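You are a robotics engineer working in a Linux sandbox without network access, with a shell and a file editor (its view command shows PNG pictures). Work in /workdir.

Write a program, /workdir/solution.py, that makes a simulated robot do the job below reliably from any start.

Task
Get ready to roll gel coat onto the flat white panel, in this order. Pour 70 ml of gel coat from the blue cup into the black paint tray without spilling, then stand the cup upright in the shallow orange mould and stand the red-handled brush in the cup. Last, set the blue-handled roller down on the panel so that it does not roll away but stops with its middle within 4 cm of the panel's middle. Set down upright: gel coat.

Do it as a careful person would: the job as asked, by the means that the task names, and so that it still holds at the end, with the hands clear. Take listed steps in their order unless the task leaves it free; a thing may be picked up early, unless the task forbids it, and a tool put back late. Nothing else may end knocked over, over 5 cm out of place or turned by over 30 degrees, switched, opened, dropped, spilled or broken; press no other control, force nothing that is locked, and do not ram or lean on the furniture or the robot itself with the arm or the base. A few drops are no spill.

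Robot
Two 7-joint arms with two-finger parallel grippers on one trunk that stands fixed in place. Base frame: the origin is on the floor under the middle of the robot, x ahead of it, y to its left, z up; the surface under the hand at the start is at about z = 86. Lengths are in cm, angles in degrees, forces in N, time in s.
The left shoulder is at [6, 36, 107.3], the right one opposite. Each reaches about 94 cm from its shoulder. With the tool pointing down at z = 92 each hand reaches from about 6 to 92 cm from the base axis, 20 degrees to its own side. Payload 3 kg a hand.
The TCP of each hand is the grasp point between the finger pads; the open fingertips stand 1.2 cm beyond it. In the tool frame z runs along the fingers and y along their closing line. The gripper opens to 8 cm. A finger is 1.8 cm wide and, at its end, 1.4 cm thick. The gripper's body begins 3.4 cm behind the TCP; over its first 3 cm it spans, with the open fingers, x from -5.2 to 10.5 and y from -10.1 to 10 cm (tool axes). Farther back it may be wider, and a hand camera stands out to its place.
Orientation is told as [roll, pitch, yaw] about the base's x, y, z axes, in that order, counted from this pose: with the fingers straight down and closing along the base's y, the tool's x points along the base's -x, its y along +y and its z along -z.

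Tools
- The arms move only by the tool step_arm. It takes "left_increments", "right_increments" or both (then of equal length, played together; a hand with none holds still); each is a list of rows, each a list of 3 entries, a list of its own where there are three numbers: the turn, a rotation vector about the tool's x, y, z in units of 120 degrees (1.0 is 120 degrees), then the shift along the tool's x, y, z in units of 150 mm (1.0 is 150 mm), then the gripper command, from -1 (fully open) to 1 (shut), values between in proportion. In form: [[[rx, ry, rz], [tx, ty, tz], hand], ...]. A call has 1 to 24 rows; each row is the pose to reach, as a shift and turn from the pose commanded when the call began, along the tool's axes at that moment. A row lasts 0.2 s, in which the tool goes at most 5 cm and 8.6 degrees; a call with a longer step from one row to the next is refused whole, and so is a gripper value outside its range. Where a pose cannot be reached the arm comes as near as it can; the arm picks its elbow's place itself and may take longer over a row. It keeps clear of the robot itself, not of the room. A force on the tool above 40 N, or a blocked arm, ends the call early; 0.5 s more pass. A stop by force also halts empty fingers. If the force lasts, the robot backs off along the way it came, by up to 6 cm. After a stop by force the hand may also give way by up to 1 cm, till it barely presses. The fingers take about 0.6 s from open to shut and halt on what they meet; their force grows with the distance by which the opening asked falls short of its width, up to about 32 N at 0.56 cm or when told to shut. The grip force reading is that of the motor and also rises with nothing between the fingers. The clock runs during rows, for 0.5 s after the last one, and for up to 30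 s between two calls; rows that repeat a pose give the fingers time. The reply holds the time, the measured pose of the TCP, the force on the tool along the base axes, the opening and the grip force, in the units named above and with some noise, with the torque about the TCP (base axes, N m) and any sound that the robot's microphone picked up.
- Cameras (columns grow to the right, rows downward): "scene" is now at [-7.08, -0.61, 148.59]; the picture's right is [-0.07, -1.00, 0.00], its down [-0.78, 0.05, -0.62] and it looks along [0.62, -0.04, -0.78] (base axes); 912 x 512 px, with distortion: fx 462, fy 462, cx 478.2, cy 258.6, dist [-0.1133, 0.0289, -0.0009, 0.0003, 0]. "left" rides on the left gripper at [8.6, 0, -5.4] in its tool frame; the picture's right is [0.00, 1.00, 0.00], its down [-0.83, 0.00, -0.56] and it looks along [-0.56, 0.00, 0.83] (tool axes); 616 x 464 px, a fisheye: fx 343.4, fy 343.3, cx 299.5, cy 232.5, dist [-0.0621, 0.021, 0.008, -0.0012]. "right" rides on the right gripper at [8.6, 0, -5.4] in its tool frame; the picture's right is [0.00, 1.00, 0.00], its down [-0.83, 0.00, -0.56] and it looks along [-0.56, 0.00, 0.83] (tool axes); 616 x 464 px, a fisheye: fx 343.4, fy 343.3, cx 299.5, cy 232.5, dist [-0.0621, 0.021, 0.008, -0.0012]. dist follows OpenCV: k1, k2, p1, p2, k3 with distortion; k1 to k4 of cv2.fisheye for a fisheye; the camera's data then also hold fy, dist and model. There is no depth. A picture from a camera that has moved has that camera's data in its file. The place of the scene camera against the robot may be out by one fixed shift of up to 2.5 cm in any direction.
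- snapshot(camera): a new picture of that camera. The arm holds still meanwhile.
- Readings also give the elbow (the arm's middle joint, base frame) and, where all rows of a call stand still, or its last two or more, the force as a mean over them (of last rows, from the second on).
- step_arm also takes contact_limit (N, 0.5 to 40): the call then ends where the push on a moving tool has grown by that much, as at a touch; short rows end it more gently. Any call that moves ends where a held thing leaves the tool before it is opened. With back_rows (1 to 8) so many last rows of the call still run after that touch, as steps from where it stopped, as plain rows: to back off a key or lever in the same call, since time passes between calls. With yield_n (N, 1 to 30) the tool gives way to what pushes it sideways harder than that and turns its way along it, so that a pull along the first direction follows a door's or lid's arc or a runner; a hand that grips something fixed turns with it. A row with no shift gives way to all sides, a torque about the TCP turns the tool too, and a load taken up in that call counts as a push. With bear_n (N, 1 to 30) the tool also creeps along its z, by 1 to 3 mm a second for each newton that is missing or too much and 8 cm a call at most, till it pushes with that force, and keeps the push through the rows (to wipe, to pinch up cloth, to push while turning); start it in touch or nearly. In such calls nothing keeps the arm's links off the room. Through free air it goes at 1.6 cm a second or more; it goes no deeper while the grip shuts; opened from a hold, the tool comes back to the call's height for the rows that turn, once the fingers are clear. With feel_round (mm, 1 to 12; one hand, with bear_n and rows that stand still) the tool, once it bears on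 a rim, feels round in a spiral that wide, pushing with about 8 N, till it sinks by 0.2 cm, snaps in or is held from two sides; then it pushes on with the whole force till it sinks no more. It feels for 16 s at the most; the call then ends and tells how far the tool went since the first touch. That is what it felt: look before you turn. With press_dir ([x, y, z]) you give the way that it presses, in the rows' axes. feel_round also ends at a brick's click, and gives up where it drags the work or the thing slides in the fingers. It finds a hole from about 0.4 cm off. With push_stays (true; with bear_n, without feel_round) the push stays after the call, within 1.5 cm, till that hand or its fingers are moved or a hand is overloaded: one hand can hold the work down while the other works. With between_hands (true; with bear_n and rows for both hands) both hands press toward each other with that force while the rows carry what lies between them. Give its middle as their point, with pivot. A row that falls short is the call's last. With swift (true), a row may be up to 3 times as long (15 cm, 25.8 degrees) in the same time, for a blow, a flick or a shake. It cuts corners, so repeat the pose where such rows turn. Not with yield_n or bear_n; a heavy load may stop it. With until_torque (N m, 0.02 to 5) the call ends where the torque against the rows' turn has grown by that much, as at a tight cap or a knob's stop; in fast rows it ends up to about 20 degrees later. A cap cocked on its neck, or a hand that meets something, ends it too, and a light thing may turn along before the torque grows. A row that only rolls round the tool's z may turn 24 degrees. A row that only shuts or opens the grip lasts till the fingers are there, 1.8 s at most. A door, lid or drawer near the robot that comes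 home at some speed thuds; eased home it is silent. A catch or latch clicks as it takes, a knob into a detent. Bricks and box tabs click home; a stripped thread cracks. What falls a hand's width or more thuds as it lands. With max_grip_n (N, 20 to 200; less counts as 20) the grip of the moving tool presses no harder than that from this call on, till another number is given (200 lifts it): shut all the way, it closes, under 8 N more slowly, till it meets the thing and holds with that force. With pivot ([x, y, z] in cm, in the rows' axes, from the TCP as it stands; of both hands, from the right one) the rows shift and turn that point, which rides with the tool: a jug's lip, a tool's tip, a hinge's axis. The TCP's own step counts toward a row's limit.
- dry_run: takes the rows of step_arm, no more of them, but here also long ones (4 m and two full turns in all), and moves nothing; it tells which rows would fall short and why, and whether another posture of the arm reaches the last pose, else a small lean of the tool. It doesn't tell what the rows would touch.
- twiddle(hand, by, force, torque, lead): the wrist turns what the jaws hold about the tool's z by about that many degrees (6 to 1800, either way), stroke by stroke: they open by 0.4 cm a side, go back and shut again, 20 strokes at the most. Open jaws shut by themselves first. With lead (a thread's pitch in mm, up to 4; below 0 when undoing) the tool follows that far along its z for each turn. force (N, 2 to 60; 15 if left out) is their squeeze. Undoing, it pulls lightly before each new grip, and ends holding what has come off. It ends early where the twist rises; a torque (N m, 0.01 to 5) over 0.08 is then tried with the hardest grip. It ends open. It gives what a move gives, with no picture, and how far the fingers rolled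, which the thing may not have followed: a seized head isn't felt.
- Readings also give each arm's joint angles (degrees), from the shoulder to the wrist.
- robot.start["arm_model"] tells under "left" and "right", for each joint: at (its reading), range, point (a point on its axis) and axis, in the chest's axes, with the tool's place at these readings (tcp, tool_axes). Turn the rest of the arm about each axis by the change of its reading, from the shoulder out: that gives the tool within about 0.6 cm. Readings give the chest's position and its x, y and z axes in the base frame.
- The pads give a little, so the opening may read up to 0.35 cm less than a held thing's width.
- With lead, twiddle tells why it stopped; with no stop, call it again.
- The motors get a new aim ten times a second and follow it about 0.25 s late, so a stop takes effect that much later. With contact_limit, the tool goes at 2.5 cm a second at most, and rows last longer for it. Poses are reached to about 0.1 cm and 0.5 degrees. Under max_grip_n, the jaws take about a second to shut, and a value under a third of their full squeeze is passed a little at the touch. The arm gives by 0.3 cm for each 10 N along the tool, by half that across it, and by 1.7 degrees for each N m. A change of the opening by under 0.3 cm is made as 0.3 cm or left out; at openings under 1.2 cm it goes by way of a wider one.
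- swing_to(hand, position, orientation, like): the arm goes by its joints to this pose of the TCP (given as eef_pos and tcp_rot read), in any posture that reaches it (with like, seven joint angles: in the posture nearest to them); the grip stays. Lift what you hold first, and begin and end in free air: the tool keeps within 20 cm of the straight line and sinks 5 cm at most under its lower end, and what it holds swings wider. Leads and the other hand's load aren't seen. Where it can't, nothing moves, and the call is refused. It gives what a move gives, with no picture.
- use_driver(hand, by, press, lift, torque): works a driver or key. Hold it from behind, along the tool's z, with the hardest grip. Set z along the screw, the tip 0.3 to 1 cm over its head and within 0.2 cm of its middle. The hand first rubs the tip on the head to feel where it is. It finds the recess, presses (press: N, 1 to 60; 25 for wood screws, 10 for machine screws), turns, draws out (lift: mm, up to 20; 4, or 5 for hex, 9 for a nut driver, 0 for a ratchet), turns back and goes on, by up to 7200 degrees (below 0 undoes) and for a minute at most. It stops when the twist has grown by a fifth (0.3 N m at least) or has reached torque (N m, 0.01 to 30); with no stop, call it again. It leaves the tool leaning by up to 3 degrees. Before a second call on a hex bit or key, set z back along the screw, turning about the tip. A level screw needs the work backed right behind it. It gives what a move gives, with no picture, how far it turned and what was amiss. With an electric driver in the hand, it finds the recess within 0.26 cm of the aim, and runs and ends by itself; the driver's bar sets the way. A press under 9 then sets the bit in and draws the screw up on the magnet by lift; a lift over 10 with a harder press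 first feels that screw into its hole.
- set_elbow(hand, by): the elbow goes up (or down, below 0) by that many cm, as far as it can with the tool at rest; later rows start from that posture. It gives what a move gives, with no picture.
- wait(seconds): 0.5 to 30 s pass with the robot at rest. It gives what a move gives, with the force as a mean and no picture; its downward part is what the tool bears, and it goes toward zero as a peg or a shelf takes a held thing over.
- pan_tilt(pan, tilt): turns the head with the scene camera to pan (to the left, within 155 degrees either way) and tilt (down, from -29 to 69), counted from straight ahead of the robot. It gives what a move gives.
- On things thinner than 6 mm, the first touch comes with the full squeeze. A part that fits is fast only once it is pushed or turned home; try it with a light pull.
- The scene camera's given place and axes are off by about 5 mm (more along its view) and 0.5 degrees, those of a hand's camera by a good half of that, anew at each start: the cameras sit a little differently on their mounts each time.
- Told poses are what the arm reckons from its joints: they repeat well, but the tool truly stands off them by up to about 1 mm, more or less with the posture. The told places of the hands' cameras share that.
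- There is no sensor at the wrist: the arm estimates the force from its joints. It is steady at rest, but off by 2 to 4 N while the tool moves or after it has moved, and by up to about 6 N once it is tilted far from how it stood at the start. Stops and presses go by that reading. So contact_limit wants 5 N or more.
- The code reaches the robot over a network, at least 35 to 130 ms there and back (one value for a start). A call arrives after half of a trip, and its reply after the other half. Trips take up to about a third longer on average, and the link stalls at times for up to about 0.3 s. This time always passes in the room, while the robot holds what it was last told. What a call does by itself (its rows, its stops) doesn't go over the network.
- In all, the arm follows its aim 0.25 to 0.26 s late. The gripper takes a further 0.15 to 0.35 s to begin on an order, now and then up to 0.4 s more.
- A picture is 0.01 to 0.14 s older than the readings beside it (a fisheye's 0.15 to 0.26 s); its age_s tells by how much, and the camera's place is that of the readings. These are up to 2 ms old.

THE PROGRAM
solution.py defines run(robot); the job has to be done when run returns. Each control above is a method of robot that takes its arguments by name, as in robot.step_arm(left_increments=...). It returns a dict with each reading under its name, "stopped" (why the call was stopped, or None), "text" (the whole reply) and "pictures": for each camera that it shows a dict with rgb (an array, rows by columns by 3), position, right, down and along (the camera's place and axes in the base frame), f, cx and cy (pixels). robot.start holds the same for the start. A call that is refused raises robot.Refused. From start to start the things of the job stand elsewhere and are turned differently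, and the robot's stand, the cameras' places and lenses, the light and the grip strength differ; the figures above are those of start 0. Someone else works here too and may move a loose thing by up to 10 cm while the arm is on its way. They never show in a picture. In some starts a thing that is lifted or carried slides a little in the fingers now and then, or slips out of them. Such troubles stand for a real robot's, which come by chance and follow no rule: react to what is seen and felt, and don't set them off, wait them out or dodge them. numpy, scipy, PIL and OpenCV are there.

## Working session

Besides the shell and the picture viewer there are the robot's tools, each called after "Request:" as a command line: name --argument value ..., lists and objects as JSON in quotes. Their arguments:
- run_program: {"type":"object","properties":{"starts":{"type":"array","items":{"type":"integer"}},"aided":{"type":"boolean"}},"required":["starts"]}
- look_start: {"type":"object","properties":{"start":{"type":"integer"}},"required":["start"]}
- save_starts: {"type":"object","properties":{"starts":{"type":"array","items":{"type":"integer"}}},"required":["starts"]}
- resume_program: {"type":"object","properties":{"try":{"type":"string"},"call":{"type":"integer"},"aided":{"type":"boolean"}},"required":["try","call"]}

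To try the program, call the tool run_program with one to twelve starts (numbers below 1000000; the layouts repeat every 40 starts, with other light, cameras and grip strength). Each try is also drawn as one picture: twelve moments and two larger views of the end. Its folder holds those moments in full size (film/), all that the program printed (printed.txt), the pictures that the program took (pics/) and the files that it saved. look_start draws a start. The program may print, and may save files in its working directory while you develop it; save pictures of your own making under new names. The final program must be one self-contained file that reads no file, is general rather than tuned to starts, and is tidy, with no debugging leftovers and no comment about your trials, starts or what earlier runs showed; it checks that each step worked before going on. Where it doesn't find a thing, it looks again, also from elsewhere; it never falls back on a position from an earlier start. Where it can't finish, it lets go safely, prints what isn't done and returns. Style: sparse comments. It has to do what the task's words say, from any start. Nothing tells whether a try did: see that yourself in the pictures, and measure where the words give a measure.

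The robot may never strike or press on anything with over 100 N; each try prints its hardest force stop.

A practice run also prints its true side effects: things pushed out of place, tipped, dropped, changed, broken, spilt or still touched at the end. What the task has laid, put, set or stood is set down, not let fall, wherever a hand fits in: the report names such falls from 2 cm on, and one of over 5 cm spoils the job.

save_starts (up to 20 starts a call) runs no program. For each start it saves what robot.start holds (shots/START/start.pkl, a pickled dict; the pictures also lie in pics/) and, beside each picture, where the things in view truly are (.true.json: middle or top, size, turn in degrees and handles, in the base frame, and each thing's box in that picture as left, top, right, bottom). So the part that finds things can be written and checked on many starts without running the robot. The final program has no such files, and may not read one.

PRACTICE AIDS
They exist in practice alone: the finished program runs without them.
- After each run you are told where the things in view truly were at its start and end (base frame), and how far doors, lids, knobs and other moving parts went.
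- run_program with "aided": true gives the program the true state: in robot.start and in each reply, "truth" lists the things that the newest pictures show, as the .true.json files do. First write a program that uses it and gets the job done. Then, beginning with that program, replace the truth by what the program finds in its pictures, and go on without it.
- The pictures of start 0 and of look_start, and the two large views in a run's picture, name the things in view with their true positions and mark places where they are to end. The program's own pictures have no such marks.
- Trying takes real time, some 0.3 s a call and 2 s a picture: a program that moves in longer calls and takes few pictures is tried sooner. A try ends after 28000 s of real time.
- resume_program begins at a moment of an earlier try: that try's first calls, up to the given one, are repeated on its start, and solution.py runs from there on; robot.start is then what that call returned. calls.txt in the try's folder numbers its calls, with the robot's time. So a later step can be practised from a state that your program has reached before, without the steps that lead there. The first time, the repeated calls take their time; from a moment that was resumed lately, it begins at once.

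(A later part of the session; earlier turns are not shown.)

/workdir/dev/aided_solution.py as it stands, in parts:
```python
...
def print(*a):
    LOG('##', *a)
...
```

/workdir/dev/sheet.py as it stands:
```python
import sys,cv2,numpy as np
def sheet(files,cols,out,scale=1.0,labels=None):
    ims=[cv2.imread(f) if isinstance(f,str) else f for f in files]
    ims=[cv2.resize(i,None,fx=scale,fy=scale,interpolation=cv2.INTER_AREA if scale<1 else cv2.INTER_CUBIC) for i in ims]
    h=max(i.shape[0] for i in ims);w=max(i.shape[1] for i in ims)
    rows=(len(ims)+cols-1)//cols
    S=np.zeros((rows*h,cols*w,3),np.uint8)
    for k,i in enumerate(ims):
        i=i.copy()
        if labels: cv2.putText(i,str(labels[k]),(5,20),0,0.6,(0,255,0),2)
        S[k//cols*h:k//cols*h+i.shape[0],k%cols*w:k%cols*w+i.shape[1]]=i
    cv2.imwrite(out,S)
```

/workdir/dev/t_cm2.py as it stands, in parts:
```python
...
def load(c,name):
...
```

Request:
run_program --starts '[35,36,37,38,39]' --aided false

```text
start 35: the program ran to its end; ended at 479 s after 291 calls; force stops 0; side effects: none; picture: runs/042_start35/film.png
truly, at the start (base frame, cm): gel coat cup middle [37.7, 24.2, 91.0], turned -87.0 degrees; paint tray middle [36.2, -6.3, 89.2], turned 114.0 degrees; mould top [56.5, 30.0, 86.6], turned -90.0 degrees; laminating brush middle [28.5, 32.1, 86.8], turned 97.0 degrees; resin roller middle [33.0, -50.5, 87.2], turned 72.0 degrees; fibreglass panel middle [69.4, -20.1, 86.6], turned 179.0 degrees; fume fan vanes middle [88.4, -7.1, 112.5], turned to 0.0 degrees (shut 0.0, open 180.0); roller drum middle [37.4, -39.1, 87.2], turned to 0.9 degrees (shut 0.0, open 360.0); hatch mould middle [56.5, 30.0, 87.3], turned -90.0 degrees; black cable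 middle [75.5, -44.9, 86.4]; wax sponge middle [85.0, -26.5, 87.3]; fume fan speed dial middle [85.7, -6.3, 90.7], turned to 0.0 degrees (shut 0.0, open 120.0); fume fan middle [92.5, -8.1, 105.9], turned -105.0 degrees
truly, at the end (base frame, cm): gel coat cup middle [56.7, 30.1, 91.6], turned -114.0 degrees; paint tray middle [36.2, -6.3, 89.2], turned 114.0 degrees; mould top [56.5, 30.0, 86.6], turned -90.0 degrees; laminating brush middle [56.8, 29.8, 98.0], turned -67.0 degrees; resin roller middle [68.6, -18.1, 88.4], turned -56.0 degrees; fibreglass panel middle [69.4, -20.1, 86.6], turned 179.0 degrees; left carton flap middle [59.1, -70.0, 99.0], turned to 200.2 degrees (shut 0.0, open 190.0); front carton flap middle [37.0, -95.3, 97.9], turned to 214.2 degrees (shut 0.0, open 190.0); wiring bag middle [58.3, -87.2, 96.7]; rubber mallet middle [33.0, -84.7, 88.6], turned -94.0 degrees
truly, parts that move: fume fan vanes turns from 0 (shut) to 180 (open) degrees: 0 at the start, 0 to 0 on the way, 0 at the end; roller drum turns from 0 (shut) to 360 (open) degrees: 0.9 at the start, 0.8 to 2.6 on the way, 2.6 at the end; fume fan speed dial turns from 0 (shut) to 120 (open) degrees: 0 at the start, 0 to 0 on the way, 0 at the end; vent cock turns from 0 (shut) to 90 (open) degrees: 0 at the start, 0 to 0 on the way, 0 at the end; left carton flap turns from 0 (shut) to 190 (open) degrees: 200.2 at the start, 200.2 to 200.2 on the way, 200.2 at the end; back carton flap turns from 0 (shut) to 190 (open) degrees: 6.7 at the start, 6.7 to 6.7 on the way, 6.7 at the end; front carton flap turns from 0 (shut) to 190 (open) degrees: 214.2 at the start, 214.2 to 214.2 on the way, 214.2 at the end; pump switch turns from 0 (shut) to 90 (open) degrees: 0 at the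 start, 0 to 0 on the way, 0 at the end
Poured 70 ml.
All done.

start 36: the program ran to its end; ended at 627 s after 355 calls; force stops 0; side effects: none; picture: runs/042_start36/film.png
truly, at the start (base frame, cm): gel coat cup middle [34.9, 11.5, 91.0], turned 7.0 degrees; paint tray middle [40.3, -15.0, 89.2], turned 23.0 degrees; mould top [57.2, 48.5, 86.6], turned 89.0 degrees; laminating brush middle [42.1, 22.5, 86.8], turned 12.0 degrees; resin roller middle [34.0, -53.2, 87.4], turned -171.0 degrees; fibreglass panel middle [73.0, -22.4, 86.6], turned -180.0 degrees; fume fan vanes middle [93.5, -7.1, 112.5], turned to 0.0 degrees (shut 0.0, open 180.0)
truly, at the end (base frame, cm): gel coat cup middle [57.4, 48.0, 91.6], turned 37.0 degrees; paint tray middle [40.3, -15.0, 89.2], turned 23.0 degrees; mould top [57.2, 48.5, 86.6], turned 89.0 degrees; laminating brush middle [57.0, 49.9, 97.9], turned -76.0 degrees; resin roller middle [74.2, -25.0, 88.2], turned 41.0 degrees; fibreglass panel middle [73.0, -22.4, 86.6], turned -179.0 degrees; front carton flap middle [42.0, -95.3, 97.9], turned to 214.2 degrees (shut 0.0, open 190.0); left carton flap middle [64.1, -70.0, 99.0], turned to 200.2 degrees (shut 0.0, open 190.0); rubber mallet middle [38.0, -84.7, 88.6], turned -94.0 degrees
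truly, parts that move: fume fan vanes turns from 0 (shut) to 180 (open) degrees: 0 at the start, 0 to 0 on the way, 0 at the end; vent cock turns from 0 (shut) to 90 (open) degrees: 0 at the start, 0 to 0 on the way, 0 at the end; left carton flap turns from 0 (shut) to 190 (open) degrees: 200.2 at the start, 200.2 to 200.2 on the way, 200.2 at the end; front carton flap turns from 0 (shut) to 190 (open) degrees: 214.2 at the start, 214.2 to 214.2 on the way, 214.2 at the end; pump switch turns from 0 (shut) to 90 (open) degrees: 0 at the start, 0 to 0 on the way, 0 at the end; catalyst pump slides from 0 (shut) to 13 (open) mm: -0 at the start, -0 to -0 on the way, -0 at the end; fume fan speed dial turns from 0 (shut) to 120 (open) degrees: 0 at the start, 0 to 0 on the way, 0 at the end; roller drum turns from 0 (shut) to 360 (open) degrees: 182.8 at the start, 180 to 185.9 on the way, 181.6 at the end
Poured 74 ml.
All done.

start 37: the program ran to its end; ended at 398 s after 242 calls; force stops 0; side effects: none; picture: runs/042_start37/film.png
truly, at the start (base frame, cm): gel coat cup middle [35.0, 5.0, 91.0], turned -90.0 degrees; paint tray middle [40.0, -20.0, 89.2], turned -90.0 degrees; mould top [53.8, 23.1, 86.6], turned 10.0 degrees; laminating brush middle [22.3, 10.9, 86.8], turned 99.0 degrees; resin roller middle [34.8, -55.8, 87.2], turned -162.0 degrees; fibreglass panel middle [68.4, -26.1, 86.6], turned -178.0 degrees; hatch mould middle [53.8, 23.1, 87.3], turned 10.0 degrees; mixing cup middle [76.5, 24.0, 91.0], turned -90.0 degrees; fume fan vanes middle [88.5, -12.1, 112.5], turned to 0.0 degrees (shut 0.0, open 180.0)
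truly, at the end (base frame, cm): gel coat cup middle [53.8, 22.9, 91.6], turned -107.0 degrees; paint tray middle [40.0, -20.0, 89.2], turned -90.0 degrees; mould top [53.8, 23.1, 86.6], turned 10.0 degrees; laminating brush middle [53.8, 22.8, 98.0], turned -89.0 degrees; resin roller middle [67.2, -24.5, 88.4], turned -55.0 degrees; fibreglass panel middle [68.4, -26.1, 86.6], turned -178.0 degrees; left carton flap middle [59.1, -75.0, 99.0], turned to 200.2 degrees (shut 0.0, open 190.0); front carton flap middle [37.0, -100.3, 97.9], turned to 214.2 degrees (shut 0.0, open 190.0)
truly, parts that move: fume fan vanes turns from 0 (shut) to 180 (open) degrees: 0 at the start, 0 to 0.2 on the way, 0.1 at the end; vent cock turns from 0 (shut) to 90 (open) degrees: 0 at the start, 0 to 0 on the way, 0 at the end; pump switch turns from 0 (shut) to 90 (open) degrees: 0 at the start, 0 to 0 on the way, 0 at the end; vacuum pot lid turns from 0 (shut) to 98 (open) degrees: -0 at the start, -0 to -0 on the way, -0 at the end; left carton flap turns from 0 (shut) to 190 (open) degrees: 200.2 at the start, 200.2 to 200.2 on the way, 200.2 at the end; roller drum turns from 0 (shut) to 360 (open) degrees: 0.9 at the start, 0.9 to 8.7 on the way, 8.7 at the end; front carton flap turns from 0 (shut) to 190 (open) degrees: 214.2 at the start, 214.2 to 214.2 on the way, 214.2 at the end; catalyst pump slides from 0 (shut) to 13 (open) mm: -0 at the start, -0 to -0 on the way, -0 at the end
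Poured 69 ml.
All done.

start 38: the program ran to its end; ended at 464 s after 274 calls; force stops 0; side effects: none; picture: runs/042_start38/film.png
truly, at the start (base frame, cm): gel coat cup middle [29.6, 8.6, 91.0], turned 160.0 degrees; paint tray middle [37.6, -21.3, 89.2], turned -179.0 degrees; mould top [61.5, 25.0, 86.6], turned -90.0 degrees; laminating brush middle [36.6, 25.9, 86.8], turned 26.0 degrees; resin roller middle [57.9, -55.1, 87.2], turned -61.0 degrees; fibreglass panel middle [73.0, -21.2, 86.6], turned -2.0 degrees; fume fan vanes middle [93.4, -12.1, 112.5], turned to 0.0 degrees (shut 0.0, open 180.0); hatch mould middle [61.5, 25.0, 87.3], turned -90.0 degrees
truly, at the end (base frame, cm): gel coat cup middle [61.4, 25.2, 91.6], turned 168.0 degrees; paint tray middle [37.6, -21.3, 89.2], turned -179.0 degrees; mould top [61.5, 25.0, 86.6], turned -90.0 degrees; laminating brush middle [61.4, 25.3, 98.0], turned 78.0 degrees; resin roller middle [72.5, -19.5, 88.4], turned -57.0 degrees; fibreglass panel middle [73.0, -21.2, 86.6], turned -2.0 degrees; left carton flap middle [64.1, -75.0, 99.0], turned to 200.2 degrees (shut 0.0, open 190.0); front carton flap middle [42.0, -100.3, 97.9], turned to 214.2 degrees (shut 0.0, open 190.0)
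truly, parts that move: fume fan vanes turns from 0 (shut) to 180 (open) degrees: 0 at the start, 0 to 0 on the way, 0 at the end; vent cock turns from 0 (shut) to 90 (open) degrees: 0 at the start, 0 to 0 on the way, 0 at the end; vice jaw slides from 0 (shut) to 80 (open) mm: 0 at the start, 0 to 0 on the way, 0 at the end; left carton flap turns from 0 (shut) to 190 (open) degrees: 200.2 at the start, 200.2 to 200.2 on the way, 200.2 at the end; front carton flap turns from 0 (shut) to 190 (open) degrees: 214.2 at the start, 214.2 to 214.2 on the way, 214.2 at the end; pump switch turns from 0 (shut) to 90 (open) degrees: 0 at the start, 0 to 0 on the way, 0 at the end; catalyst pump slides from 0 (shut) to 13 (open) mm: -0 at the start, -0 to -0 on the way, -0 at the end; resin scale tare button slides from 0 (shut) to 2 (open) mm: -0 at the start, -0 to -0 on the way, -0 at the end
Poured 70 ml.
All done.

start 39: the program ran to its end; ended at 469 s after 295 calls; force stops 0; side effects: none; picture: runs/042_start39/film.png
truly, at the start (base frame, cm): gel coat cup middle [36.0, 15.7, 91.0], turned -112.0 degrees; paint tray middle [42.0, -8.9, 89.2], turned 4.0 degrees; mould top [65.0, 28.3, 86.6], turned 83.0 degrees; laminating brush middle [39.9, 39.4, 86.8], turned -51.0 degrees; resin roller middle [57.5, -44.4, 87.2], turned 141.0 degrees; fibreglass panel middle [77.9, -15.8, 86.6], turned -1.0 degrees; roller drum middle [48.4, -36.2, 87.2], turned to 0.9 degrees (shut 0.0, open 360.0); fume fan vanes middle [98.5, -2.1, 112.5], turned to 0.0 degrees (shut 0.0, open 180.0); black cable middle [85.5, -39.9, 86.4]; hatch mould middle [65.0, 28.3, 87.3], turned 83.0 degrees
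truly, at the end (base frame, cm): gel coat cup middle [64.9, 27.4, 91.6], turned -121.0 degrees; paint tray middle [42.0, -8.9, 89.2], turned 4.0 degrees; mould top [65.0, 28.3, 86.6], turned 83.0 degrees; laminating brush middle [64.8, 28.1, 98.0], turned -82.0 degrees; resin roller middle [77.2, -13.8, 88.4], turned -56.0 degrees; fibreglass panel middle [77.9, -15.8, 86.6], turned -1.0 degrees; front carton flap middle [47.0, -90.3, 97.9], turned to 214.2 degrees (shut 0.0, open 190.0); vice jaw middle [30.0, 92.0, 93.0], slid to 0.0 (shut 0.0, open 8.0); rubber mallet middle [43.0, -79.7, 88.6], turned -94.0 degrees
truly, parts that move: roller drum turns from 0 (shut) to 360 (open) degrees: 0.9 at the start, 0.9 to 23.9 on the way, 21 at the end; fume fan vanes turns from 0 (shut) to 180 (open) degrees: 0 at the start, 0 to 0 on the way, 0 at the end; vice jaw slides from 0 (shut) to 80 (open) mm: 0 at the start, 0 to 0 on the way, 0 at the end; left carton flap turns from 0 (shut) to 190 (open) degrees: 200.2 at the start, 200.2 to 200.2 on the way, 200.2 at the end; front carton flap turns from 0 (shut) to 190 (open) degrees: 214.2 at the start, 214.2 to 214.2 on the way, 214.2 at the end; catalyst pump slides from 0 (shut) to 13 (open) mm: -0 at the start, -0 to -0 on the way, -0 at the end; resin scale tare button slides from 0 (shut) to 2 (open) mm: -0 at the start, -0 to -0 on the way, -0 at the end; fume fan speed dial turns from 0 (shut) to 120 (open) degrees: 0 at the start, 0 to 0 on the way, 0 at the end
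Poured 69 ml.
All done.
```

View /workdir/runs/042_start36/film.png

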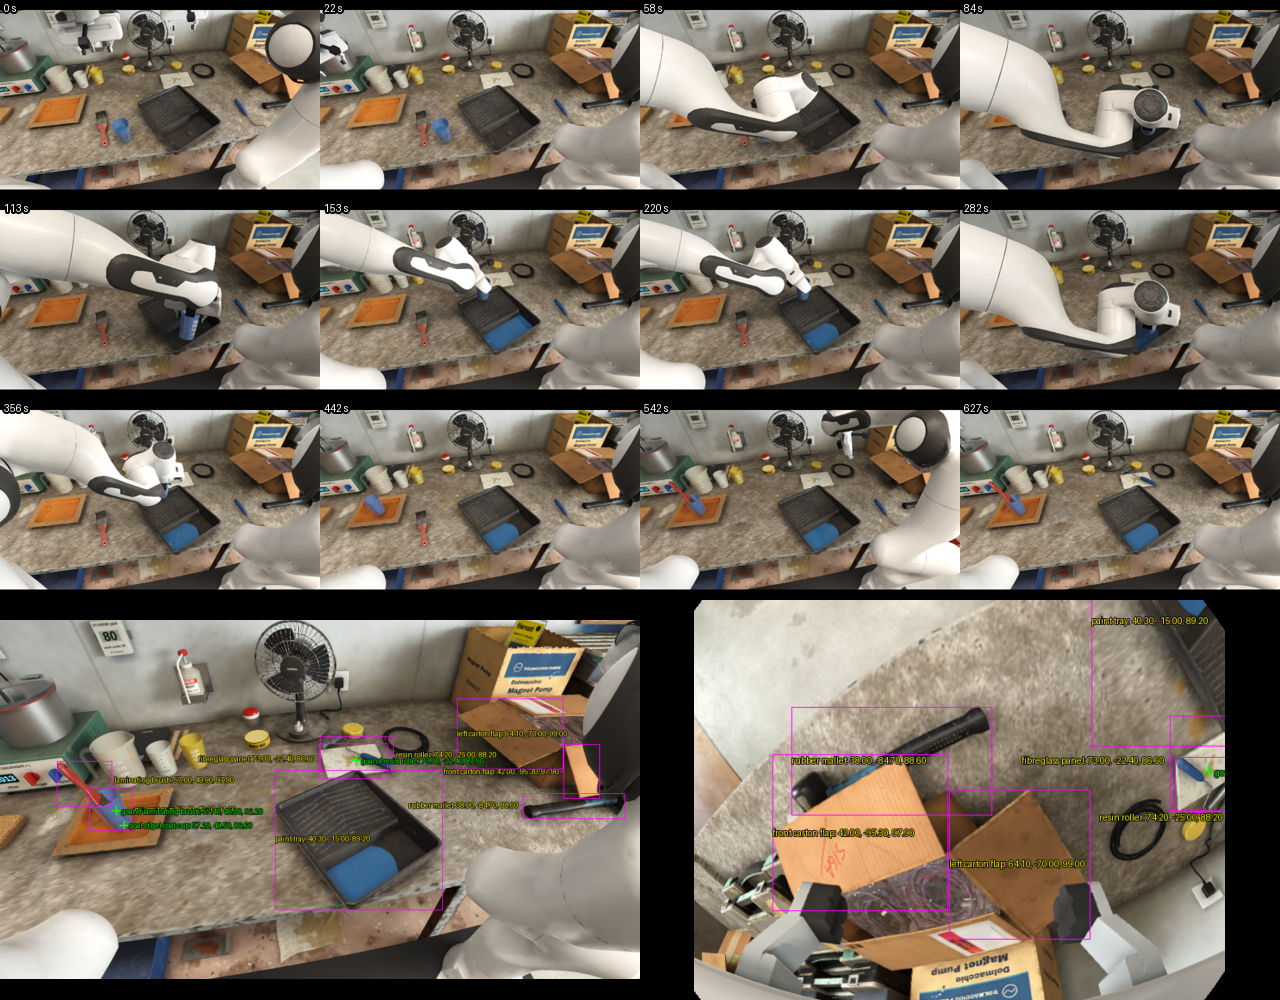

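```bash
cd /workdir/runs/042_start36; ls; cat printed.txt; wc -l calls.txt; ls pics | wc -l; head -5 calls.txt
```

```text
calls.txt
film
film.png
pics
printed.txt
solution.py
Poured 74 ml.
All done.
355 calls.txt
136
1 0.1 s dry_run
2 3.2 s step_arm
3 6.0 s step_arm
4 7.9 s swing_to
5 8.1 s dry_run
```

```bash
cd /workdir; ls runs/042_start36/film; python3 - <<'E'
from PIL import Image
import glob
ims=[]
for s in (35,37,38,39):
    im=Image.open(f'runs/042_start{s}/film.png')
    ims.append(im.crop((0,200,1280,590)).resize((960,292)))
    ims.append(im.crop((0,620,640,980)).resize((520,292)))
W=Image.new('RGB',(1480,292*4))
for i in range(4):
    W.paste(ims[2*i],(0,292*i)); W.paste(ims[2*i+1],(960,292*i))
W.save('dev/a.png')
E
sed -n '/^def pour/,/^def /p' solution.py | head -150; grep -n "^def \|^class \|    def " solution.py
```

```text
00_0s.png
01_22s.png
02_58s.png
03_84s.png
04_113s.png
05_153s.png
06_220s.png
07_282s.png
08_356s.png
09_442s.png
10_542s.png
11_627s.png
def pouring(grip, spot, az, tilt):
    """The hand's pose that has the cup's lip over the spot, as low as the tray allows."""
    lip = np.r_[spot[:2], BENCH + max(8.3 + 10 * np.cos(np.radians(tilt)), 11.5)]
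    return grip.at(lip - RIM * tipped(az, tilt)[:, 0], tipped(az, tilt))


def handle_path(thing, along, side, lean, roll, width):
16:class Trouble(Exception):
20:class Lost(Trouble):
24:class Short(Trouble):
28:def unit(v):
32:def wrap(deg, period=360.0):
36:def heading(deg):
41:def bearing(v):
45:def turn(axis, deg):
52:def tool(az, lean, roll=0.0):
57:def tool_angles(R):
61:def between(Ra, Rb):
65:class Chain:
68:    def __init__(self, start, side):
80:    def forward(self, q):
89:    def seed(self, p, R):
97:    def solve(self, q, p, R, rounds):
111:    def posture(self, p, R):
114:    def margin(self, q):
118:def blur(image, sigma):
122:def ramp(x, zero, one):
126:class Picture:
127:    def __init__(self, data):
150:    def remounted(self, mount):
155:    def project(self, points):
169:    def on_plane(self, uv, z):
176:    def without(self, points, margin):
182:    def sample(self, name, points, res=0.0):
190:    def plan(self, name, centre, half, res, level, yaw=0.0):
197:def robust_fit(residual, x, scale, rounds=6):
208:def bench_matches(a, b, centre, half=30.0, res=0.1, size=16, reach=18):
230:def camera_mount(pictures, centre):
235:    def residual(mount):
247:def mirrored(*stations):
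253:def oblong(length, width):
274:def placed(outline, pose, height):
278:def spaced(ring, count):
284:def stencil(outline, yaw, res, band):
294:def candidates(picture, name, centre, half, count, yaw):
314:def silhouette(picture, look, pose, count=100):
327:def fit_outline(picture, name, pose, due=0.6):
352:def search(picture, name, centre, half, count, yaw=None):
358:def ribs(picture, pose):
364:def wire(picture, pose):
370:def brush_in_cup(picture, cup):
379:class Edges:
382:    def __init__(self, picture, image, ring, reach, wanted=True):
397:    def misfit(self, ring):
400:    def support(self, ring, within=0.8):
407:def spokes(axis):
412:def volume(axis, drop):
420:def brim_tilt(amount):
427:class Gauge:
430:    def __init__(self, picture, rim, axis):
447:    def axis_of(self, x):
450:    def rim_points(self, x):
455:    def pool_points(self, x):
460:    def pool_edges(self, x, reach):
465:    def refined(self, x):
474:def held_brush(picture, middle, axes):
481:    def pose(x):
485:    def ring(points, x):
498:def grid(*ranges):
515:def finger_points(opening):
520:def gap(points, boxes):
530:def line(a, b, step=4.0, spin=7.0):
537:def split(paths):
541:class Arm:
542:    def __init__(self, cell, side):
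550:    def reading(self, key):
554:    def p(self):
558:    def R(self):
562:    def width(self):
565:    def held_parts(self):
568:    def sweep(self, places, axes):
572:    def heed(self, reply):
580:    def rows(self, poses):
588:    def play(self, poses, **options):
601:    def move(self, p, R=None, step=4.0, spin=7.0, **options):
604:    def rise(self, height):
609:    def set_jaws(self, opening, **options):
615:    def lower(self, p, R, slack=1.0):
625:    def polar(self, p, R, last_joint):
632:    def from_polar(self, x):
635:    def above(self, x, height, easy):
644:    def along(self, stations, step, spin):
653:    def route(self, p, R, height, step, spin):
672:    def from_other_arm(self, points):
676:    def reaches(self, route, onward=()):
683:    def travel(self, route):
688:    def go(self, paths, costs, height=108.0, step=4.0, spin=7.0):
706:    def retreat(self, pose, height, step=4.0, spin=7.0):
715:    def strain(self, paths):
727:    def rate(self, paths, *handled, opening=8.0):
738:    def around(self, place, step):
743:    def stage(self, play):
754:    def straighten(self, play=1.2):
765:    def park(self):
773:    def snapshot(self, rest=0.5):
778:    def look(self):
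786:    def view(self, target, distance, slant=27.0, turn_by=180.0):
796:    def calibrate(self, place):
814:def box(name, pose):
819:def footprint(name, pose):
824:def within(place, pose, length, width):
828:class Cell:
831:    def __init__(self, robot):
838:    def whim(self, count):
842:    def nearest_arm(self, place):
845:    def arm_for(self, *names):
849:    def use(self, arm):
855:    def boxes(self, *skip):
858:    def obstacles(self):
864:    def note_cartons(self, pictures, place):
873:    def head_picture(self):
876:    def survey(self, pictures):
888:    def guesses(self, name):
903:    def foot(self, name, place):
909:    def spot(self, picture, name, place):
925:    def locate(self, name, arm):
942:    def follow(self, name, picture, least=0.5):
970:class Grip:
973:    def __init__(self, hand, point, axes):
976:    def at(self, point, axes):
982:class Load(Grip):
985:    def __init__(self, arm, name, point, axes, away):
989:    def set(self, point, axes):
992:    def now(self):
996:def tipped(az, tilt):
1000:def cup_path(cup, az):
1006:def pouring(grip, spot, az, tilt):
1012:def handle_path(thing, along, side, lean, roll, width):
1019:def standing_brush(tip, az):
1023:class Job(Cell):
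1024:    def __init__(self, robot):
1029:    def pick(self, name, arm, make_path, options, costs):
1061:    def draw_out(self, arm, span):
1075:    def release(self, arm, away, opening=8.0):
1080:    def cup_grips(self, arm):
1086:    def take_cup(self, arm):
1092:    def gauge(self, arm, play=3.0):
1108:    def pourings(self, arm, grip):
1120:    def over_tray(self, arm):
1129:    def dry_spot(self, arm, az, tilt):
1137:    def read_level(self, arm, spot, az):
1155:    def tip(self, arm, spot, az, amount, keep):
1173:    def pour(self):
1196:    def stand_cup(self):
1205:        def path_in(az):
1233:    def check_cup(self):
1238:    def grip_costs(self, name, poses, grips):
1244:    def pick_handle(self, name, grips, costs):
1249:    def take_handle(self, name, grips, onward):
1260:    def shift(self, name, grips, onward, limit):
1279:    def carry(self, arm, places, costs):
1286:    def lay(self, arm, rest, place):
1295:    def insertions(self, arm, grip, cup):
1303:    def cup_from_head(self):
1308:    def stand_brush(self):
1338:    def lays(self):
1347:    def lay_roller(self):
1370:    def put_back(self, arm):
1394:    def work(self):
1428:def run(robot):
```

View /workdir/dev/a.png

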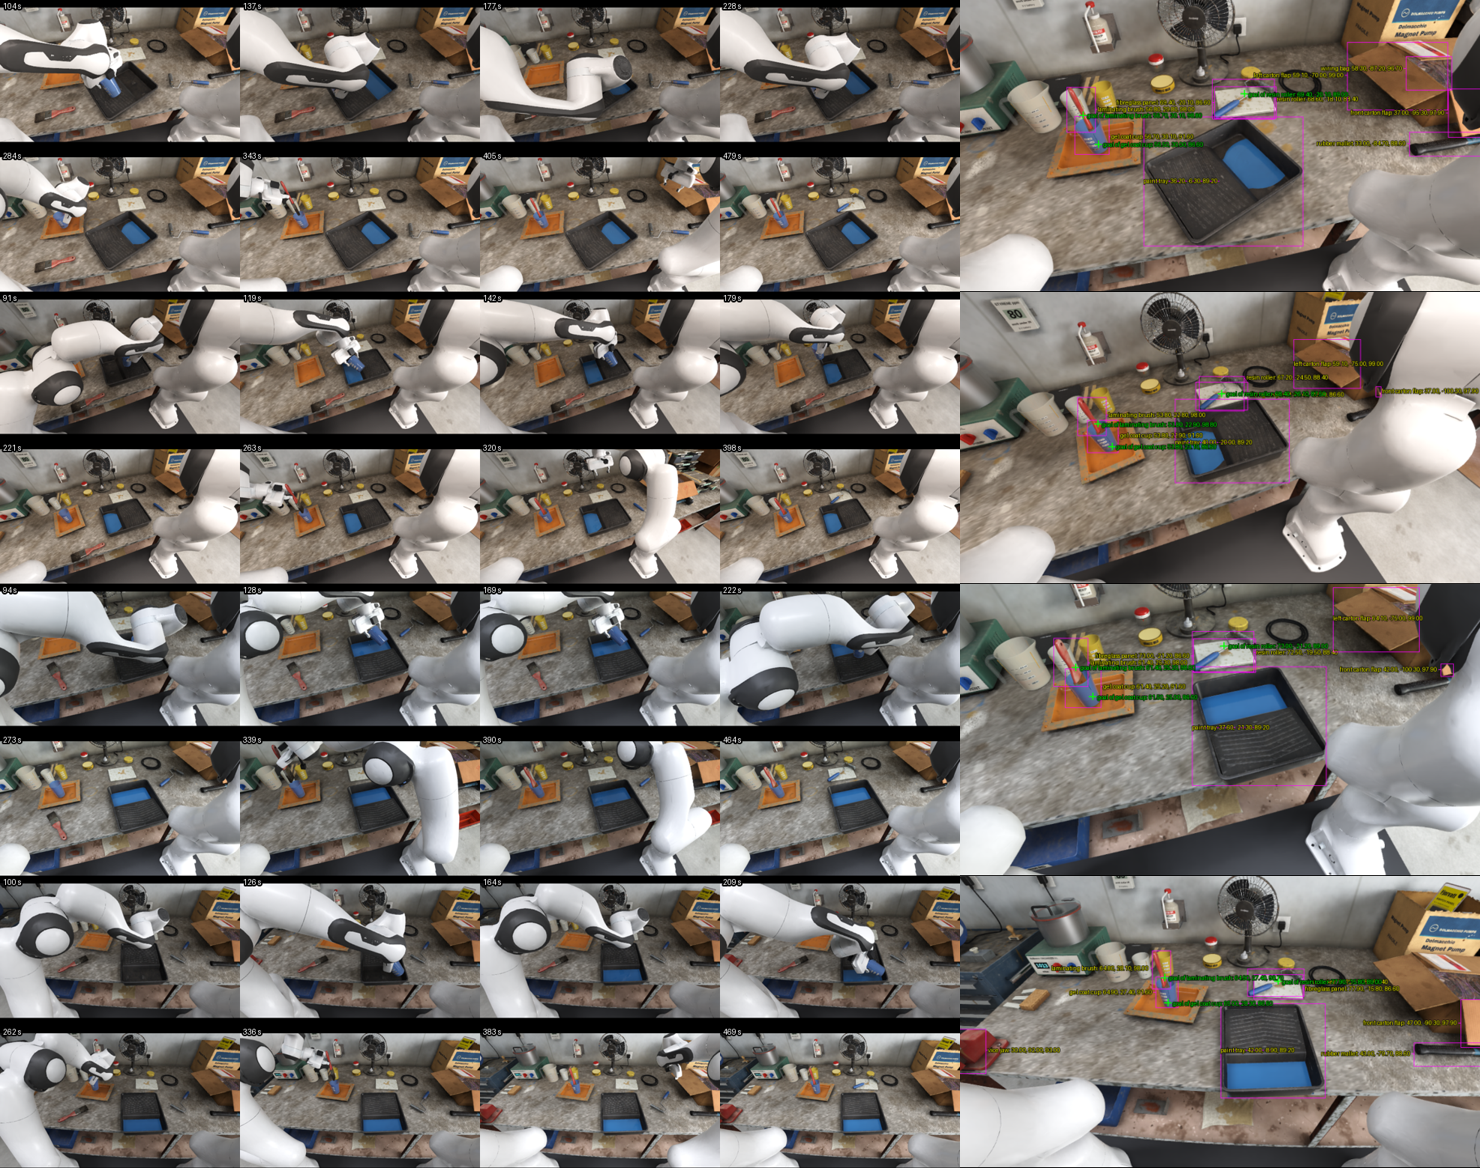

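```bash
cd /workdir; sed -n 405,472p solution.py; sed -n 1075,1236p solution.py; sed -n 1370,1429p solution.py
```

```text
def spokes(axis):
    first = unit(np.cross([0.3, 0.9, 0.1], axis))
    return heading(np.arange(0, 360, 2.0))[:, :2] @ [first, np.cross(axis, first)]


def volume(axis, drop):
    """What the cup holds when the level is that far below the middle of its rim."""
    depth = (np.arange(2000) + 0.5) * DEEP / 2000
    r = BORE - TAPER * depth
    t = np.clip((drop - depth * axis[2]) / max(np.hypot(axis[0], axis[1]), 1e-3) / r, -1, 1)
    return (r * r * (np.arccos(t) - t * np.sqrt(1 - t * t))).mean() * DEEP


def brim_tilt(amount):
    """The tilt at which that amount just reaches the cup's lip."""
    tilts = np.arange(100.0, 0, -1)
    held = [volume(turn([0, 1, 0], t) @ UP, BORE * np.sin(np.radians(t))) for t in tilts]
    return np.interp(amount, held, tilts)


class Gauge:
    """The rim, axis and contents of the cup in the hand, fitted to one picture from a guess of rim and axis."""

    def __init__(self, picture, rim, axis):
        self.picture, self.guess = picture, axis
        self.bluish = picture.rgb[..., 2] - picture.rgb[..., 0]
        # Colour differences in linear light are free of the white glint on the meniscus.
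        self.colour = (picture.rgb / 255) ** 2.2 @ np.float32([[-1, -1], [0, 1.5], [1, 0]])
        x = np.r_[rim, 0, 0, 0]
        for reach in (30, 16, 8, 3):
            rim = Edges(picture, self.bluish, self.rim_points(x), reach)
            x = robust_fit(lambda y: (rim.misfit(self.rim_points(y)), 0.5 * y[3:]), x, reach / 4)
        tries = [np.r_[x[:5], drop] for drop in np.arange(1.5, 9, 0.25)]
        tries.sort(key=lambda y: -np.sqrt(self.pool_edges(y, 5).strength).sum())
        _, x, on_rim, self.support = max((self.refined(y) for y in tries[:4]), key=lambda fit: fit[0])
        self.rim, self.axis = x[:3], self.axis_of(x)
        self.amount = volume(self.axis, x[5])
        self.found = on_rim > 90
        self.sure = self.found and self.support > 75

    def axis_of(self, x):
        return unit(self.guess + np.radians(x[3:5]) @ spokes(self.guess)[[0, 45]])

    def rim_points(self, x):
        axis = self.axis_of(x)
        ring = x[:3] - LIP * axis + RIM * spokes(axis)
        return ring + LIP * unit(np.cross(np.cross(axis, spokes(axis)), self.picture.p - ring))

    def pool_points(self, x):
        axis = self.axis_of(x)
        top, down = x[:3] + BORE * spokes(axis), -axis - TAPER * spokes(axis)
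        return top + down * (x[2] - x[5] - top[:, 2:]) / down[:, 2:]

    def pool_edges(self, x, reach):
        points, axis, lens = self.pool_points(x), self.axis_of(x), self.picture.p
        mouth = lens + (points - lens) * ((x[:3] - lens) @ axis / ((points - lens) @ axis))[:, None]
        return Edges(self.picture, self.colour, points, reach, np.linalg.norm(mouth - x[:3], axis=1) < BORE - 0.05)

    def refined(self, x):
        for reach in (10, 6, 4, 3, 3):
            rim, pool = Edges(self.picture, self.bluish, self.rim_points(x), 3), self.pool_edges(x, reach)
            x = robust_fit(lambda y: (np.r_[rim.misfit(self.rim_points(y)), pool.misfit(self.pool_points(y))],
                                      0.1 * y[3:5]), x, reach / 5, 4)
        on_rim, on_pool = rim.support(self.rim_points(x)), pool.support(self.pool_points(x))
        return np.sqrt(on_pool).sum(), x, np.count_nonzero(on_rim), np.count_nonzero(on_pool)

    def release(self, arm, away, opening=8.0):
        arm.load = None
        arm.set_jaws(min(opening, 8))
        arm.move(away, step=1)

    def cup_grips(self, arm):
        """Bearings from which the hand may take the cup, and their costs."""
        cup = self.things['cup']
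        azs, turns = arm.around(cup[:3], 10)
        return azs[:, None], arm.rate([cup_path(cup, az) for az in azs], 'cup') + 0.01 * abs(turns - 180 + 90 * arm.chain.sense)

    def take_cup(self, arm):
        for _ in range(4):
            if self.pick('cup', arm, cup_path, *self.cup_grips(arm)):
                return self.gauge(arm, 0)
        raise Trouble('the cup keeps moving')

    def gauge(self, arm, play=3.0):
        """Measures the cup in the hand; its axis is taken over only if it is off by more than the play."""
        rim, axes = arm.load.now()
        gauge = Gauge(arm.snapshot(1.5), rim, axes[:, 2])
        swing = Rot.align_vectors([gauge.axis], [axes[:, 2]])[0]
        turned, depth = np.degrees(swing.magnitude()), (gauge.rim - arm.p) @ gauge.axis
        loose = gauge.found and (depth < 0.9 or turned > 10)
        gauge.slid = (loose or gauge.sure) and turned > play
        if loose or gauge.sure:
            arm.load.set(gauge.rim, swing.as_matrix() @ axes if gauge.slid else axes)
        if gauge.slid:
            self.lead = LOW_LEAD
        if loose and self.pour not in self.done:
            raise Trouble('the cup has slid in the fingers')
        return gauge

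    def pourings(self, arm, grip):
        """Spots in the tray's well with a bearing to pour in, their paths and their costs."""
        tray = self.things['tray']
        azs, turns = arm.around(tray[:3], 15)
        options = grid((WELL,), (-6, -3, 0, 3, 6), range(len(azs)))
        spots, index = placed(options[:, :2], tray, 0), options[:, 2].astype(int)
        aims = list(zip(spots, azs[index]))
        paths = [[pouring(grip, *aim, tilt) for tilt in (0, 30, 60, 86)] for aim in aims]
        overhang = gap(spots - 9 * heading(azs[index]), [(*tray[[0, 1, 3]], 14, 11, 99)]).clip(0)
        twist = abs(turns[index] - 180 + 90 * arm.chain.sense)
        return aims, paths, arm.rate(paths, 'cup') + 0.005 * twist + 0.15 * abs(options[:, 1]) + 0.3 * overhang

    def over_tray(self, arm):
        """Brings the cup over the tray's well; gives the spot to pour on and the bearing to pour in."""
        for _ in range(4):
            aims, paths, costs = self.pourings(arm, arm.load)
            k = arm.go(paths, costs, BENCH + 18.8, 2.0, 5.0)
            if self.follow('tray', arm.look(), 0.35):
                return aims[k]
        raise Trouble('the tray keeps moving')

    def dry_spot(self, arm, az, tilt):
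        """A place for the cup's lip at which the camera has the tray's dry ribs behind the cup, or None."""
        tray = self.things['tray']
        spots = placed(grid((6, 9, 12), range(-16, 17, 4)), tray, 0) + 11 * heading(az)
        paths = [[pouring(arm.load, spot, az, t) for t in (0, tilt)] for spot in spots]
        costs = arm.rate(paths, 'cup') + 0.1 * np.linalg.norm(spots - tray[:3], axis=1)
        return next((spots[k] for k in np.argsort(costs)[:8] if costs[k] < 7 and arm.reaches(paths[k])), None)

    def read_level(self, arm, spot, az):
        """What is in the cup, from pictures in which the light falls differently, and whether the cup has slid."""
        gauges = []
        for turn_by in (0, 45, 22, -45, -22, -70, 0):
            dry = self.dry_spot(arm, az + turn_by, 0)
            if dry is None and turn_by:
                continue
            arm.move(*pouring(arm.load, spot if dry is None else dry, az + turn_by, 0), step=1.5, spin=4)
            arm.straighten()
            gauges.append(self.gauge(arm))
            best = sorted((gauge for gauge in gauges if gauge.sure), key=lambda gauge: -gauge.support)[:3]
            if len(best) > 1 and best[1].support > 120 and abs(best[0].amount - best[1].amount) < 1.5:
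                del best[2:]
                break
        if not best:
            raise Trouble('the level in the cup cannot be read')
        return np.median([gauge.amount for gauge in best]), any(gauge.slid for gauge in gauges)

    def tip(self, arm, spot, az, amount, keep):
        """Tilts the cup till it should hold no more than it is to keep, and back; gives the greatest tilt."""
        brim = brim_tilt(amount)
        check = min(45, brim - 12)
        dry = self.dry_spot(arm, az, check)
        dry = spot if dry is None else dry
        arm.move(*pouring(arm.load, dry, az, 0), step=1.5, spin=4)
        arm.straighten()
        arm.play([pouring(arm.load, dry, az, tilt) for tilt in np.linspace(0, check, 13)[1:]])
        self.gauge(arm, 3.5)
        arm.move(*pouring(arm.load, spot, az, check), step=1.2, spin=3)
        top = brim_tilt(keep) + self.lead
        rise = np.r_[np.linspace(check, brim - 2, 10), np.linspace(brim - 2, top, 11)[1:]]
        arm.play([pouring(arm.load, spot, az, tilt) for tilt in rise])
        self.state = self.robot.wait(seconds=8)
        arm.play([pouring(arm.load, spot, az, tilt) for tilt in np.linspace(top, 0, 20)[1:]])
        return top

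    def pour(self):
        arm = self.arm_for('cup', 'mould')
        for name in ('mould', 'tray', 'cup'):
            self.locate(name, arm)
        grip = Grip(cup_path(np.zeros(4), 0)[2], 10 * UP, np.eye(3))
        costs = [self.cup_grips(other)[1].min() + self.pourings(other, grip)[2].min() + 5 * (other is not arm)
                 for other in self.arms]
        arm = self.arms[(costs + 3 * self.whim(2)).argmin()]
        self.take_cup(arm)
        spot, az = self.over_tray(arm)
        amount, _ = self.read_level(arm, spot, az)
        self.filled = self.filled or amount
        keep = self.filled - AMOUNT
        for _ in range(8):
            if amount < keep + 2:
                print(f'Poured {self.filled - amount:.0f} ml.')
                return
            top = self.tip(arm, spot, az, amount, keep)
            before, (amount, slid) = amount, self.read_level(arm, spot, az)
            if not slid:
                self.lead = min(top - brim_tilt(amount), self.lead + 3) + (0.12 if amount < before - 1 else 0.5)
        raise Trouble(f'only {self.filled - amount:.0f} ml came out')

    def stand_cup(self):
        arm = next((arm for arm in self.arms if arm.load), self.arm_for('cup', 'mould'))
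        if arm.load is None:
            if 'cup in mould' in self.things:
                self.things['cup'] = self.things.pop('cup in mould')
            for name in ('mould', 'cup'):
                self.locate(name, arm)
            self.take_cup(arm)

        def path_in(az):
            p, R = arm.load.at(self.things['mould'][:3] + 10.6 * UP, tipped(az, 0))
            back = -heading(az)
            return [(p + shift, R) for shift in (14 * UP + 9 * back, 4 * UP, 0 * UP, 5 * back, 5 * back + 7 * UP)]

        for _ in range(4):
            azs, turns = arm.around(self.things['mould'][:3], 10)
            paths = [path_in(az) for az in azs]
            costs = arm.rate(paths, 'cup') + 0.01 * abs(turns - 180 + 90 * arm.chain.sense)
            az = azs[arm.go(paths, costs, BENCH + 18.8, 2.0, 5.0)]
            self.gauge(arm)
            if self.follow('mould', arm.look(), 0.4):
                arm.move(*path_in(az)[1], step=1.5)
                if self.follow('mould', arm.look(), 0.3):
                    break
        else:
            raise Trouble('the mould keeps moving')
        path = path_in(az)
        arm.lower(*path[2])
        if arm.p[2] > path[2][0][2] + 1.5:
            raise Trouble('the cup met something over the mould')
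        self.things['cup'] = np.r_[arm.load.now()[0][:2], BENCH, 0]
        self.release(arm, arm.p - 5 * heading(az))
        arm.move(*path[4], step=2)
        self.things['cup in mould'] = self.things.pop('cup') + [0, 0, 0.6, 0]
        self.follow('cup in mould', arm.look(), 0.65)
        self.check_cup()

    def check_cup(self):
        if not within(self.things['cup in mould'], self.things['mould'], 7.4, 4.4):
            self.done.discard(self.stand_cup)
            raise Trouble('the cup is not on the floor of the mould')
    def put_back(self, arm):
        """Sets down what a hand still holds where it was taken, or else where it is, and takes the hand away."""
        self.state, load = self.robot.wait(seconds=1), arm.load
        if load and arm.width > 1.5:
            p, R = load.at(*load.home)
            try:
                if load.name == 'cup':
                    rim, axes = load.now()
                    upright = tipped(bearing(np.cross(axes[:, 1], UP)), 0)
                    arm.move(*load.at(np.r_[rim[:2], max(rim[2], BENCH + 20)], upright), step=1.5, spin=4)
                elif np.linalg.norm((arm.p - p)[:2]) > 2:
                    arm.rise(29)
                if np.linalg.norm((arm.p - p)[:2]) > 2 or between(arm.R, R) > 10:
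                    arm.retreat((p + 4 * UP, R), BENCH + 20, 2.0, 5.0)
            except Trouble:
                p, R = np.r_[arm.p[:2], p[2]], arm.R
            arm.lower(p, R)
            self.release(arm, arm.p + load.away, arm.width + SLACK)
        arm.load = None
        if arm.opening == 0:
            arm.set_jaws(min(8, arm.width + SLACK))
        arm.rise(20)
        arm.set_jaws(8)

    def work(self):
        steps = {self.pour: 'pour the gel coat', self.stand_cup: 'stand the cup in the mould',
                 self.stand_brush: 'stand the brush in the cup', self.lay_roller: 'lay the roller on the panel'}
        troubles = (Trouble, self.robot.Refused)
        reason, upset = None, False
        for _ in range(25):
            if len(self.done) == len(steps) or self.failures > 8:
                break
            try:
                if upset:
                    for arm in self.arms:
                        self.put_back(arm)
                        arm.park()
                if not self.things:
                    self.use(None)
                    self.survey([Picture(self.robot.start['pictures']['scene']), self.head_picture()])
                step = next(step for step in steps if step not in self.done)
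                step()
                self.done.add(step)
                for arm in self.arms:
                    arm.balks = 0
                self.failures, upset = 0, False
            except troubles as why:
                self.failures += 5 if isinstance(why, Lost) else 1
                reason, upset = why, True
        for arm in self.arms:
            with suppress(*troubles):
                self.put_back(arm)
            with suppress(*troubles):
                arm.park()
        left = [words for step, words in steps.items() if step not in self.done]
        print(f'Not done: {"; ".join(left)} ({reason}).' if left else 'All done.')


def run(robot):
    Job(robot).work()
```

```bash
cd /workdir; cat dev/pics.py; ls runs/042_start36/pics | grep png | tr '\n' ' '; awk '{printf "%s:%s:%s ", $1,$2,substr($4,1,4)}' runs/042_start36/calls.txt | cut -c1-4200
```

```text
import sys,glob; sys.path.insert(0,'/workdir/dev')
from sheet import *
D,lo,hi=sys.argv[1],int(sys.argv[2]),int(sys.argv[3]); cols=int(sys.argv[4]); sc=float(sys.argv[5])
fs=[f for f in sorted(glob.glob(f'/workdir/runs/{D}/pics/*.png')) if lo<=int(f.split('/')[-1][:3])<=hi and (len(sys.argv)>6 or 'scene' not in f)]
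sheet(fs,cols,'/workdir/dev/a.png',sc,[f.split('/')[-1][:-4] for f in fs])
000_left.png 000_right.png 000_scene.png 011_scene.png 016_left.png 022_left.png 028_left.png 033_left.png 040_left.png 045_left.png 051_left.png 054_left.png 059_left.png 064_left.png 072_left.png 077_left.png 082_left.png 088_left.png 099_left.png 104_left.png 108_left.png 114_left.png 121_left.png 127_left.png 137_left.png 142_left.png 146_left.png 152_left.png 158_left.png 164_left.png 173_left.png 178_left.png 188_left.png 192_left.png 197_left.png 202_left.png 209_left.png 218_left.png 222_left.png 227_left.png 232_left.png 238_left.png 244_left.png 252_left.png 259_left.png 261_left.png 264_left.png 272_left.png 278_left.png 282_left.png 288_scene.png 297_left.png 300_left.png 313_left.png 314_scene.png 317_left.png 318_scene.png 325_left.png 331_scene.png 336_right.png 341_right.png 346_right.png 350_right.png 357_right.png 364_right.png 367_right.png 378_right.png 390_right.png 1:0.1:dry_ 2:3.2:step 3:6.0:step 4:7.9:swin 5:8.1:dry_ 6:10.7:step 7:13.6:step 8:15.3:swin 9:15.6:snap 10:17.8:dry_ 11:21.6:step 12:22.8:wait 13:22.9:snap 14:23.2:dry_ 15:26.5:step 16:28.9:step 17:30.0:wait 18:30.2:snap 19:30.5:dry_ 20:32.9:step 21:35.3:step 22:36.5:wait 23:36.6:snap 24:38.0:dry_ 25:39.4:step 26:40.6:wait 27:40.7:snap 28:41.2:dry_ 29:43.9:step 30:45.8:swin 31:48.4:step 32:49.6:wait 33:49.7:snap 34:50.2:dry_ 35:52.4:step 36:53.6:wait 37:53.7:snap 38:56.1:step 39:56.3:dry_ 40:58.2:step 41:59.5:wait 42:59.6:snap 43:60.8:step 44:61.9:wait 45:62.0:snap 46:63.0:step 47:65.6:step 48:66.8:wait 49:66.9:snap 50:69.4:step 51:72.3:step 52:74.4:wait 53:74.5:snap 54:75.7:dry_ 55:78.5:step 56:81.4:step 57:84.0:step 58:85.2:wait 59:85.3:snap 60:85.6:dry_ 61:89.5:step 62:91.6:wait 63:91.8:snap 64:92.7:dry_ 65:95.8:step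 66:97.9:wait 67:98.0:snap 68:99.1:dry_ 69:102.2:step 70:105.2:step 71:107.4:wait 72:107.5:snap 73:113.0:step 74:117.7:step 75:126.3:wait 76:130.7:step 77:130.9:dry_ 78:134.7:step 79:136.9:wait 80:137.0:snap 81:138.0:dry_ 82:141.0:step 83:143.2:wait 84:143.3:snap 85:144.2:dry_ 86:146.1:step 87:148.2:wait 88:148.3:snap 89:149.2:dry_ 90:153.3:step 91:154.8:swin 92:156.9:wait 93:157.0:snap 94:158.0:dry_ 95:159.8:step 96:161.4:swin 97:162.8:swin 98:165.0:wait 99:165.1:snap 100:166.1:dry_ 101:167.9:step 102:170.9:step 103:173.1:wait 104:173.2:snap 105:178.6:step 106:183.2:step 107:191.9:wait 108:196.3:step 109:196.5:dry_ 110:200.3:step 111:202.5:wait 112:202.6:snap 113:203.5:dry_ 114:206.6:step 115:208.7:wait 116:208.8:snap 117:209.7:dry_ 118:211.6:step 119:213.7:wait 120:213.8:snap 121:214.7:dry_ 122:219.0:step 123:220.5:swin 124:222.6:wait 125:222.7:snap 126:223.7:dry_ 127:225.5:step 128:227.0:swin 129:228.6:swin 130:230.8:wait 131:230.9:snap 132:231.7:dry_ 133:235.1:step 134:236.6:swin 135:238.8:wait 136:238.9:snap 137:239.8:dry_ 138:244.1:step 139:245.2:swin 140:246.3:swin 141:247.8:swin 142:249.6:swin 143:251.8:wait 144:251.9:snap 145:252.7:dry_ 146:253.6:step 147:256.6:step 148:258.8:wait 149:258.9:snap 150:264.3:step 151:268.9:step 152:277.5:wait 153:282.0:step 154:282.1:dry_ 155:286.0:step 156:288.1:wait 157:288.2:snap 158:289.1:dry_ 159:292.1:step 160:294.3:wait 161:294.4:snap 162:295.2:dry_ 163:297.0:step 164:299.2:wait 165:299.3:snap 166:299.9:dry_ 167:303.9:step 168:305.4:swin 169:307.5:wait 170:307.6:snap 171:308.3:dry_ 172:311.3:step 173:313.2:swin 174:316.3:step 175:318.4:wait 176:318.7:snap 177:323.9:step 178:328.6:step 179:337.2:wait 180:341.6:step 181:341.8:dry_ 182:345.6:step 183:347.8:wait 184:347.9:snap 185:348.6:dry_ 186:351.6:step 187:353.7:wait 188:353.9:snap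 189:354.5:dry_ 190:356.3:step 191:358.5:wait 192:358.6:snap 193:359.2:dry_ 194:363.2:step 195:364.6:swin 196:366.8:wait 197:366.9:snap 198:367.5:dry_ 199:369.4:step 200:370.9:swin 201:372.3:swin 202:374.4:wait 203:374.6:snap 204:375.2:dry_ 205:378.4:step 206:379.8:swin 207:382.0:wait 208:382.1:snap 209:382.8:dry_ 210:387.0:step 211:388.1:swin 212:389.2:swin 213:390.6:swin 214:392.7:swin 215:394.8:wait 216:394.9:snap 217:395.6:dry_ 218:398.6:step 219:401.6:step 220:404.5:step 221:406.6:wait 222:406.8:snap 223:408.4:wait 224:408.5:snap 225:411.1:step 226:412.2:wait 227:412.3:snap 228:414.3:step 229:417.9:step 230:420.2:step 231:421.8:step 232:423.2:step 233:424.3:wait 234:424.5:snap 235:426.1:swin 236:426.3:dry_ 237:428.3:step 238:429.9:swin 239:431.1:wait 240:431.2:snap 241:431.5:dry_ 242:433.9:step 243:435.0:wait 244:435.1:snap 245:435.4:dry_ 246:438.7:step 247:441.9:step 248:443.5:swin 249:443.7:snap 250:445.9:step 251:446.1:dry_ 252:449.5:step 253:452.8:step 254:454.3:swin 255:457.6:step 256:460.6:step 257:461.8:wait 258:461.9:snap 259:463.8:step 260:465.0:wait 261:465.1:snap 262:466.1:step 263:467.9:step 264:470.1:step 265:471.8:step 266:472.0:dry_ 267:475.0:step 268:477.8:step 269:480.7:step 270:482.1:swin 271:484.9:step 272:486.1:wait 273:486.2:snap 274:486.5:snap 275:488.2:step 276:489.4:wait 277:489.5:snap 278:489.7:snap 279:491.5:step 280:494.9:step 281:498.3:step 282:500.5:step 283:502.8:step 284:503.9:wait 285:504.0:snap 286:505.5:step 287:505.7:dry_ 288:508.5:step 289:511.2:step 290:513.8:step 291:514.0:snap 292:514.3:dry_ 2
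```

```bash
cd /workdir; python3 dev/pics.py 042_start36 54 244 6 0.42; ls dev; python3 -c "
import json;print(json.load(open('runs/042_start36/pics/072_left.json')))"
```

```text
a.png
aided.py
aided_solution.py
base.py
brief.sh
build.sh
calib.py
cam.py
clean_v1.py
cupgeo.py
cupgeo2.py
cups.png
data.py
e0.pkl
e1.py
e2.py
e3.py
e4.py
e5.py
ed.py
final_v4.py
gs.sh
kin.py
level.py
level2.py
mc.py
mounts.pkl
peek.py
pics.py
s0.png
s1.png
s2.png
s3.png
sheet.py
show.py
show.sh
show2.py
show3.py
sum.sh
t_bic.py
t_bm.py
t_cal.py
t_cm.py
t_cm2.py
t_cm3.py
t_cm4.py
t_col.py
t_diag.py
t_edge.py
t_find.py
t_flap.py
t_follow.py
t_follow2.py
t_fp.py
t_g2.py
t_gauge.py
t_hand.py
t_held.py
t_ik.py
t_lay.py
t_ortho.py
t_pan.py
t_plan.py
t_r1.py
t_sup.py
t_tilt.py
t_tr.py
t_track.py
t_tray.py
t_unwrap.py
t_view.py
tail.py
truth.py
{'position': [31.84, -18.33, 112.13], 'right': [-0.429, -0.9033, 0.0033], 'down': [-0.9033, 0.4289, -0.0079], 'along': [0.0056, -0.0064, -1.0], 'f': 343.4, 'cx': 299.5, 'cy': 232.5, 'fy': 343.3, 'dist': [-0.0621, 0.021, 0.008, -0.0012], 'model': 'fisheye', 'age_s': 0.194}
```

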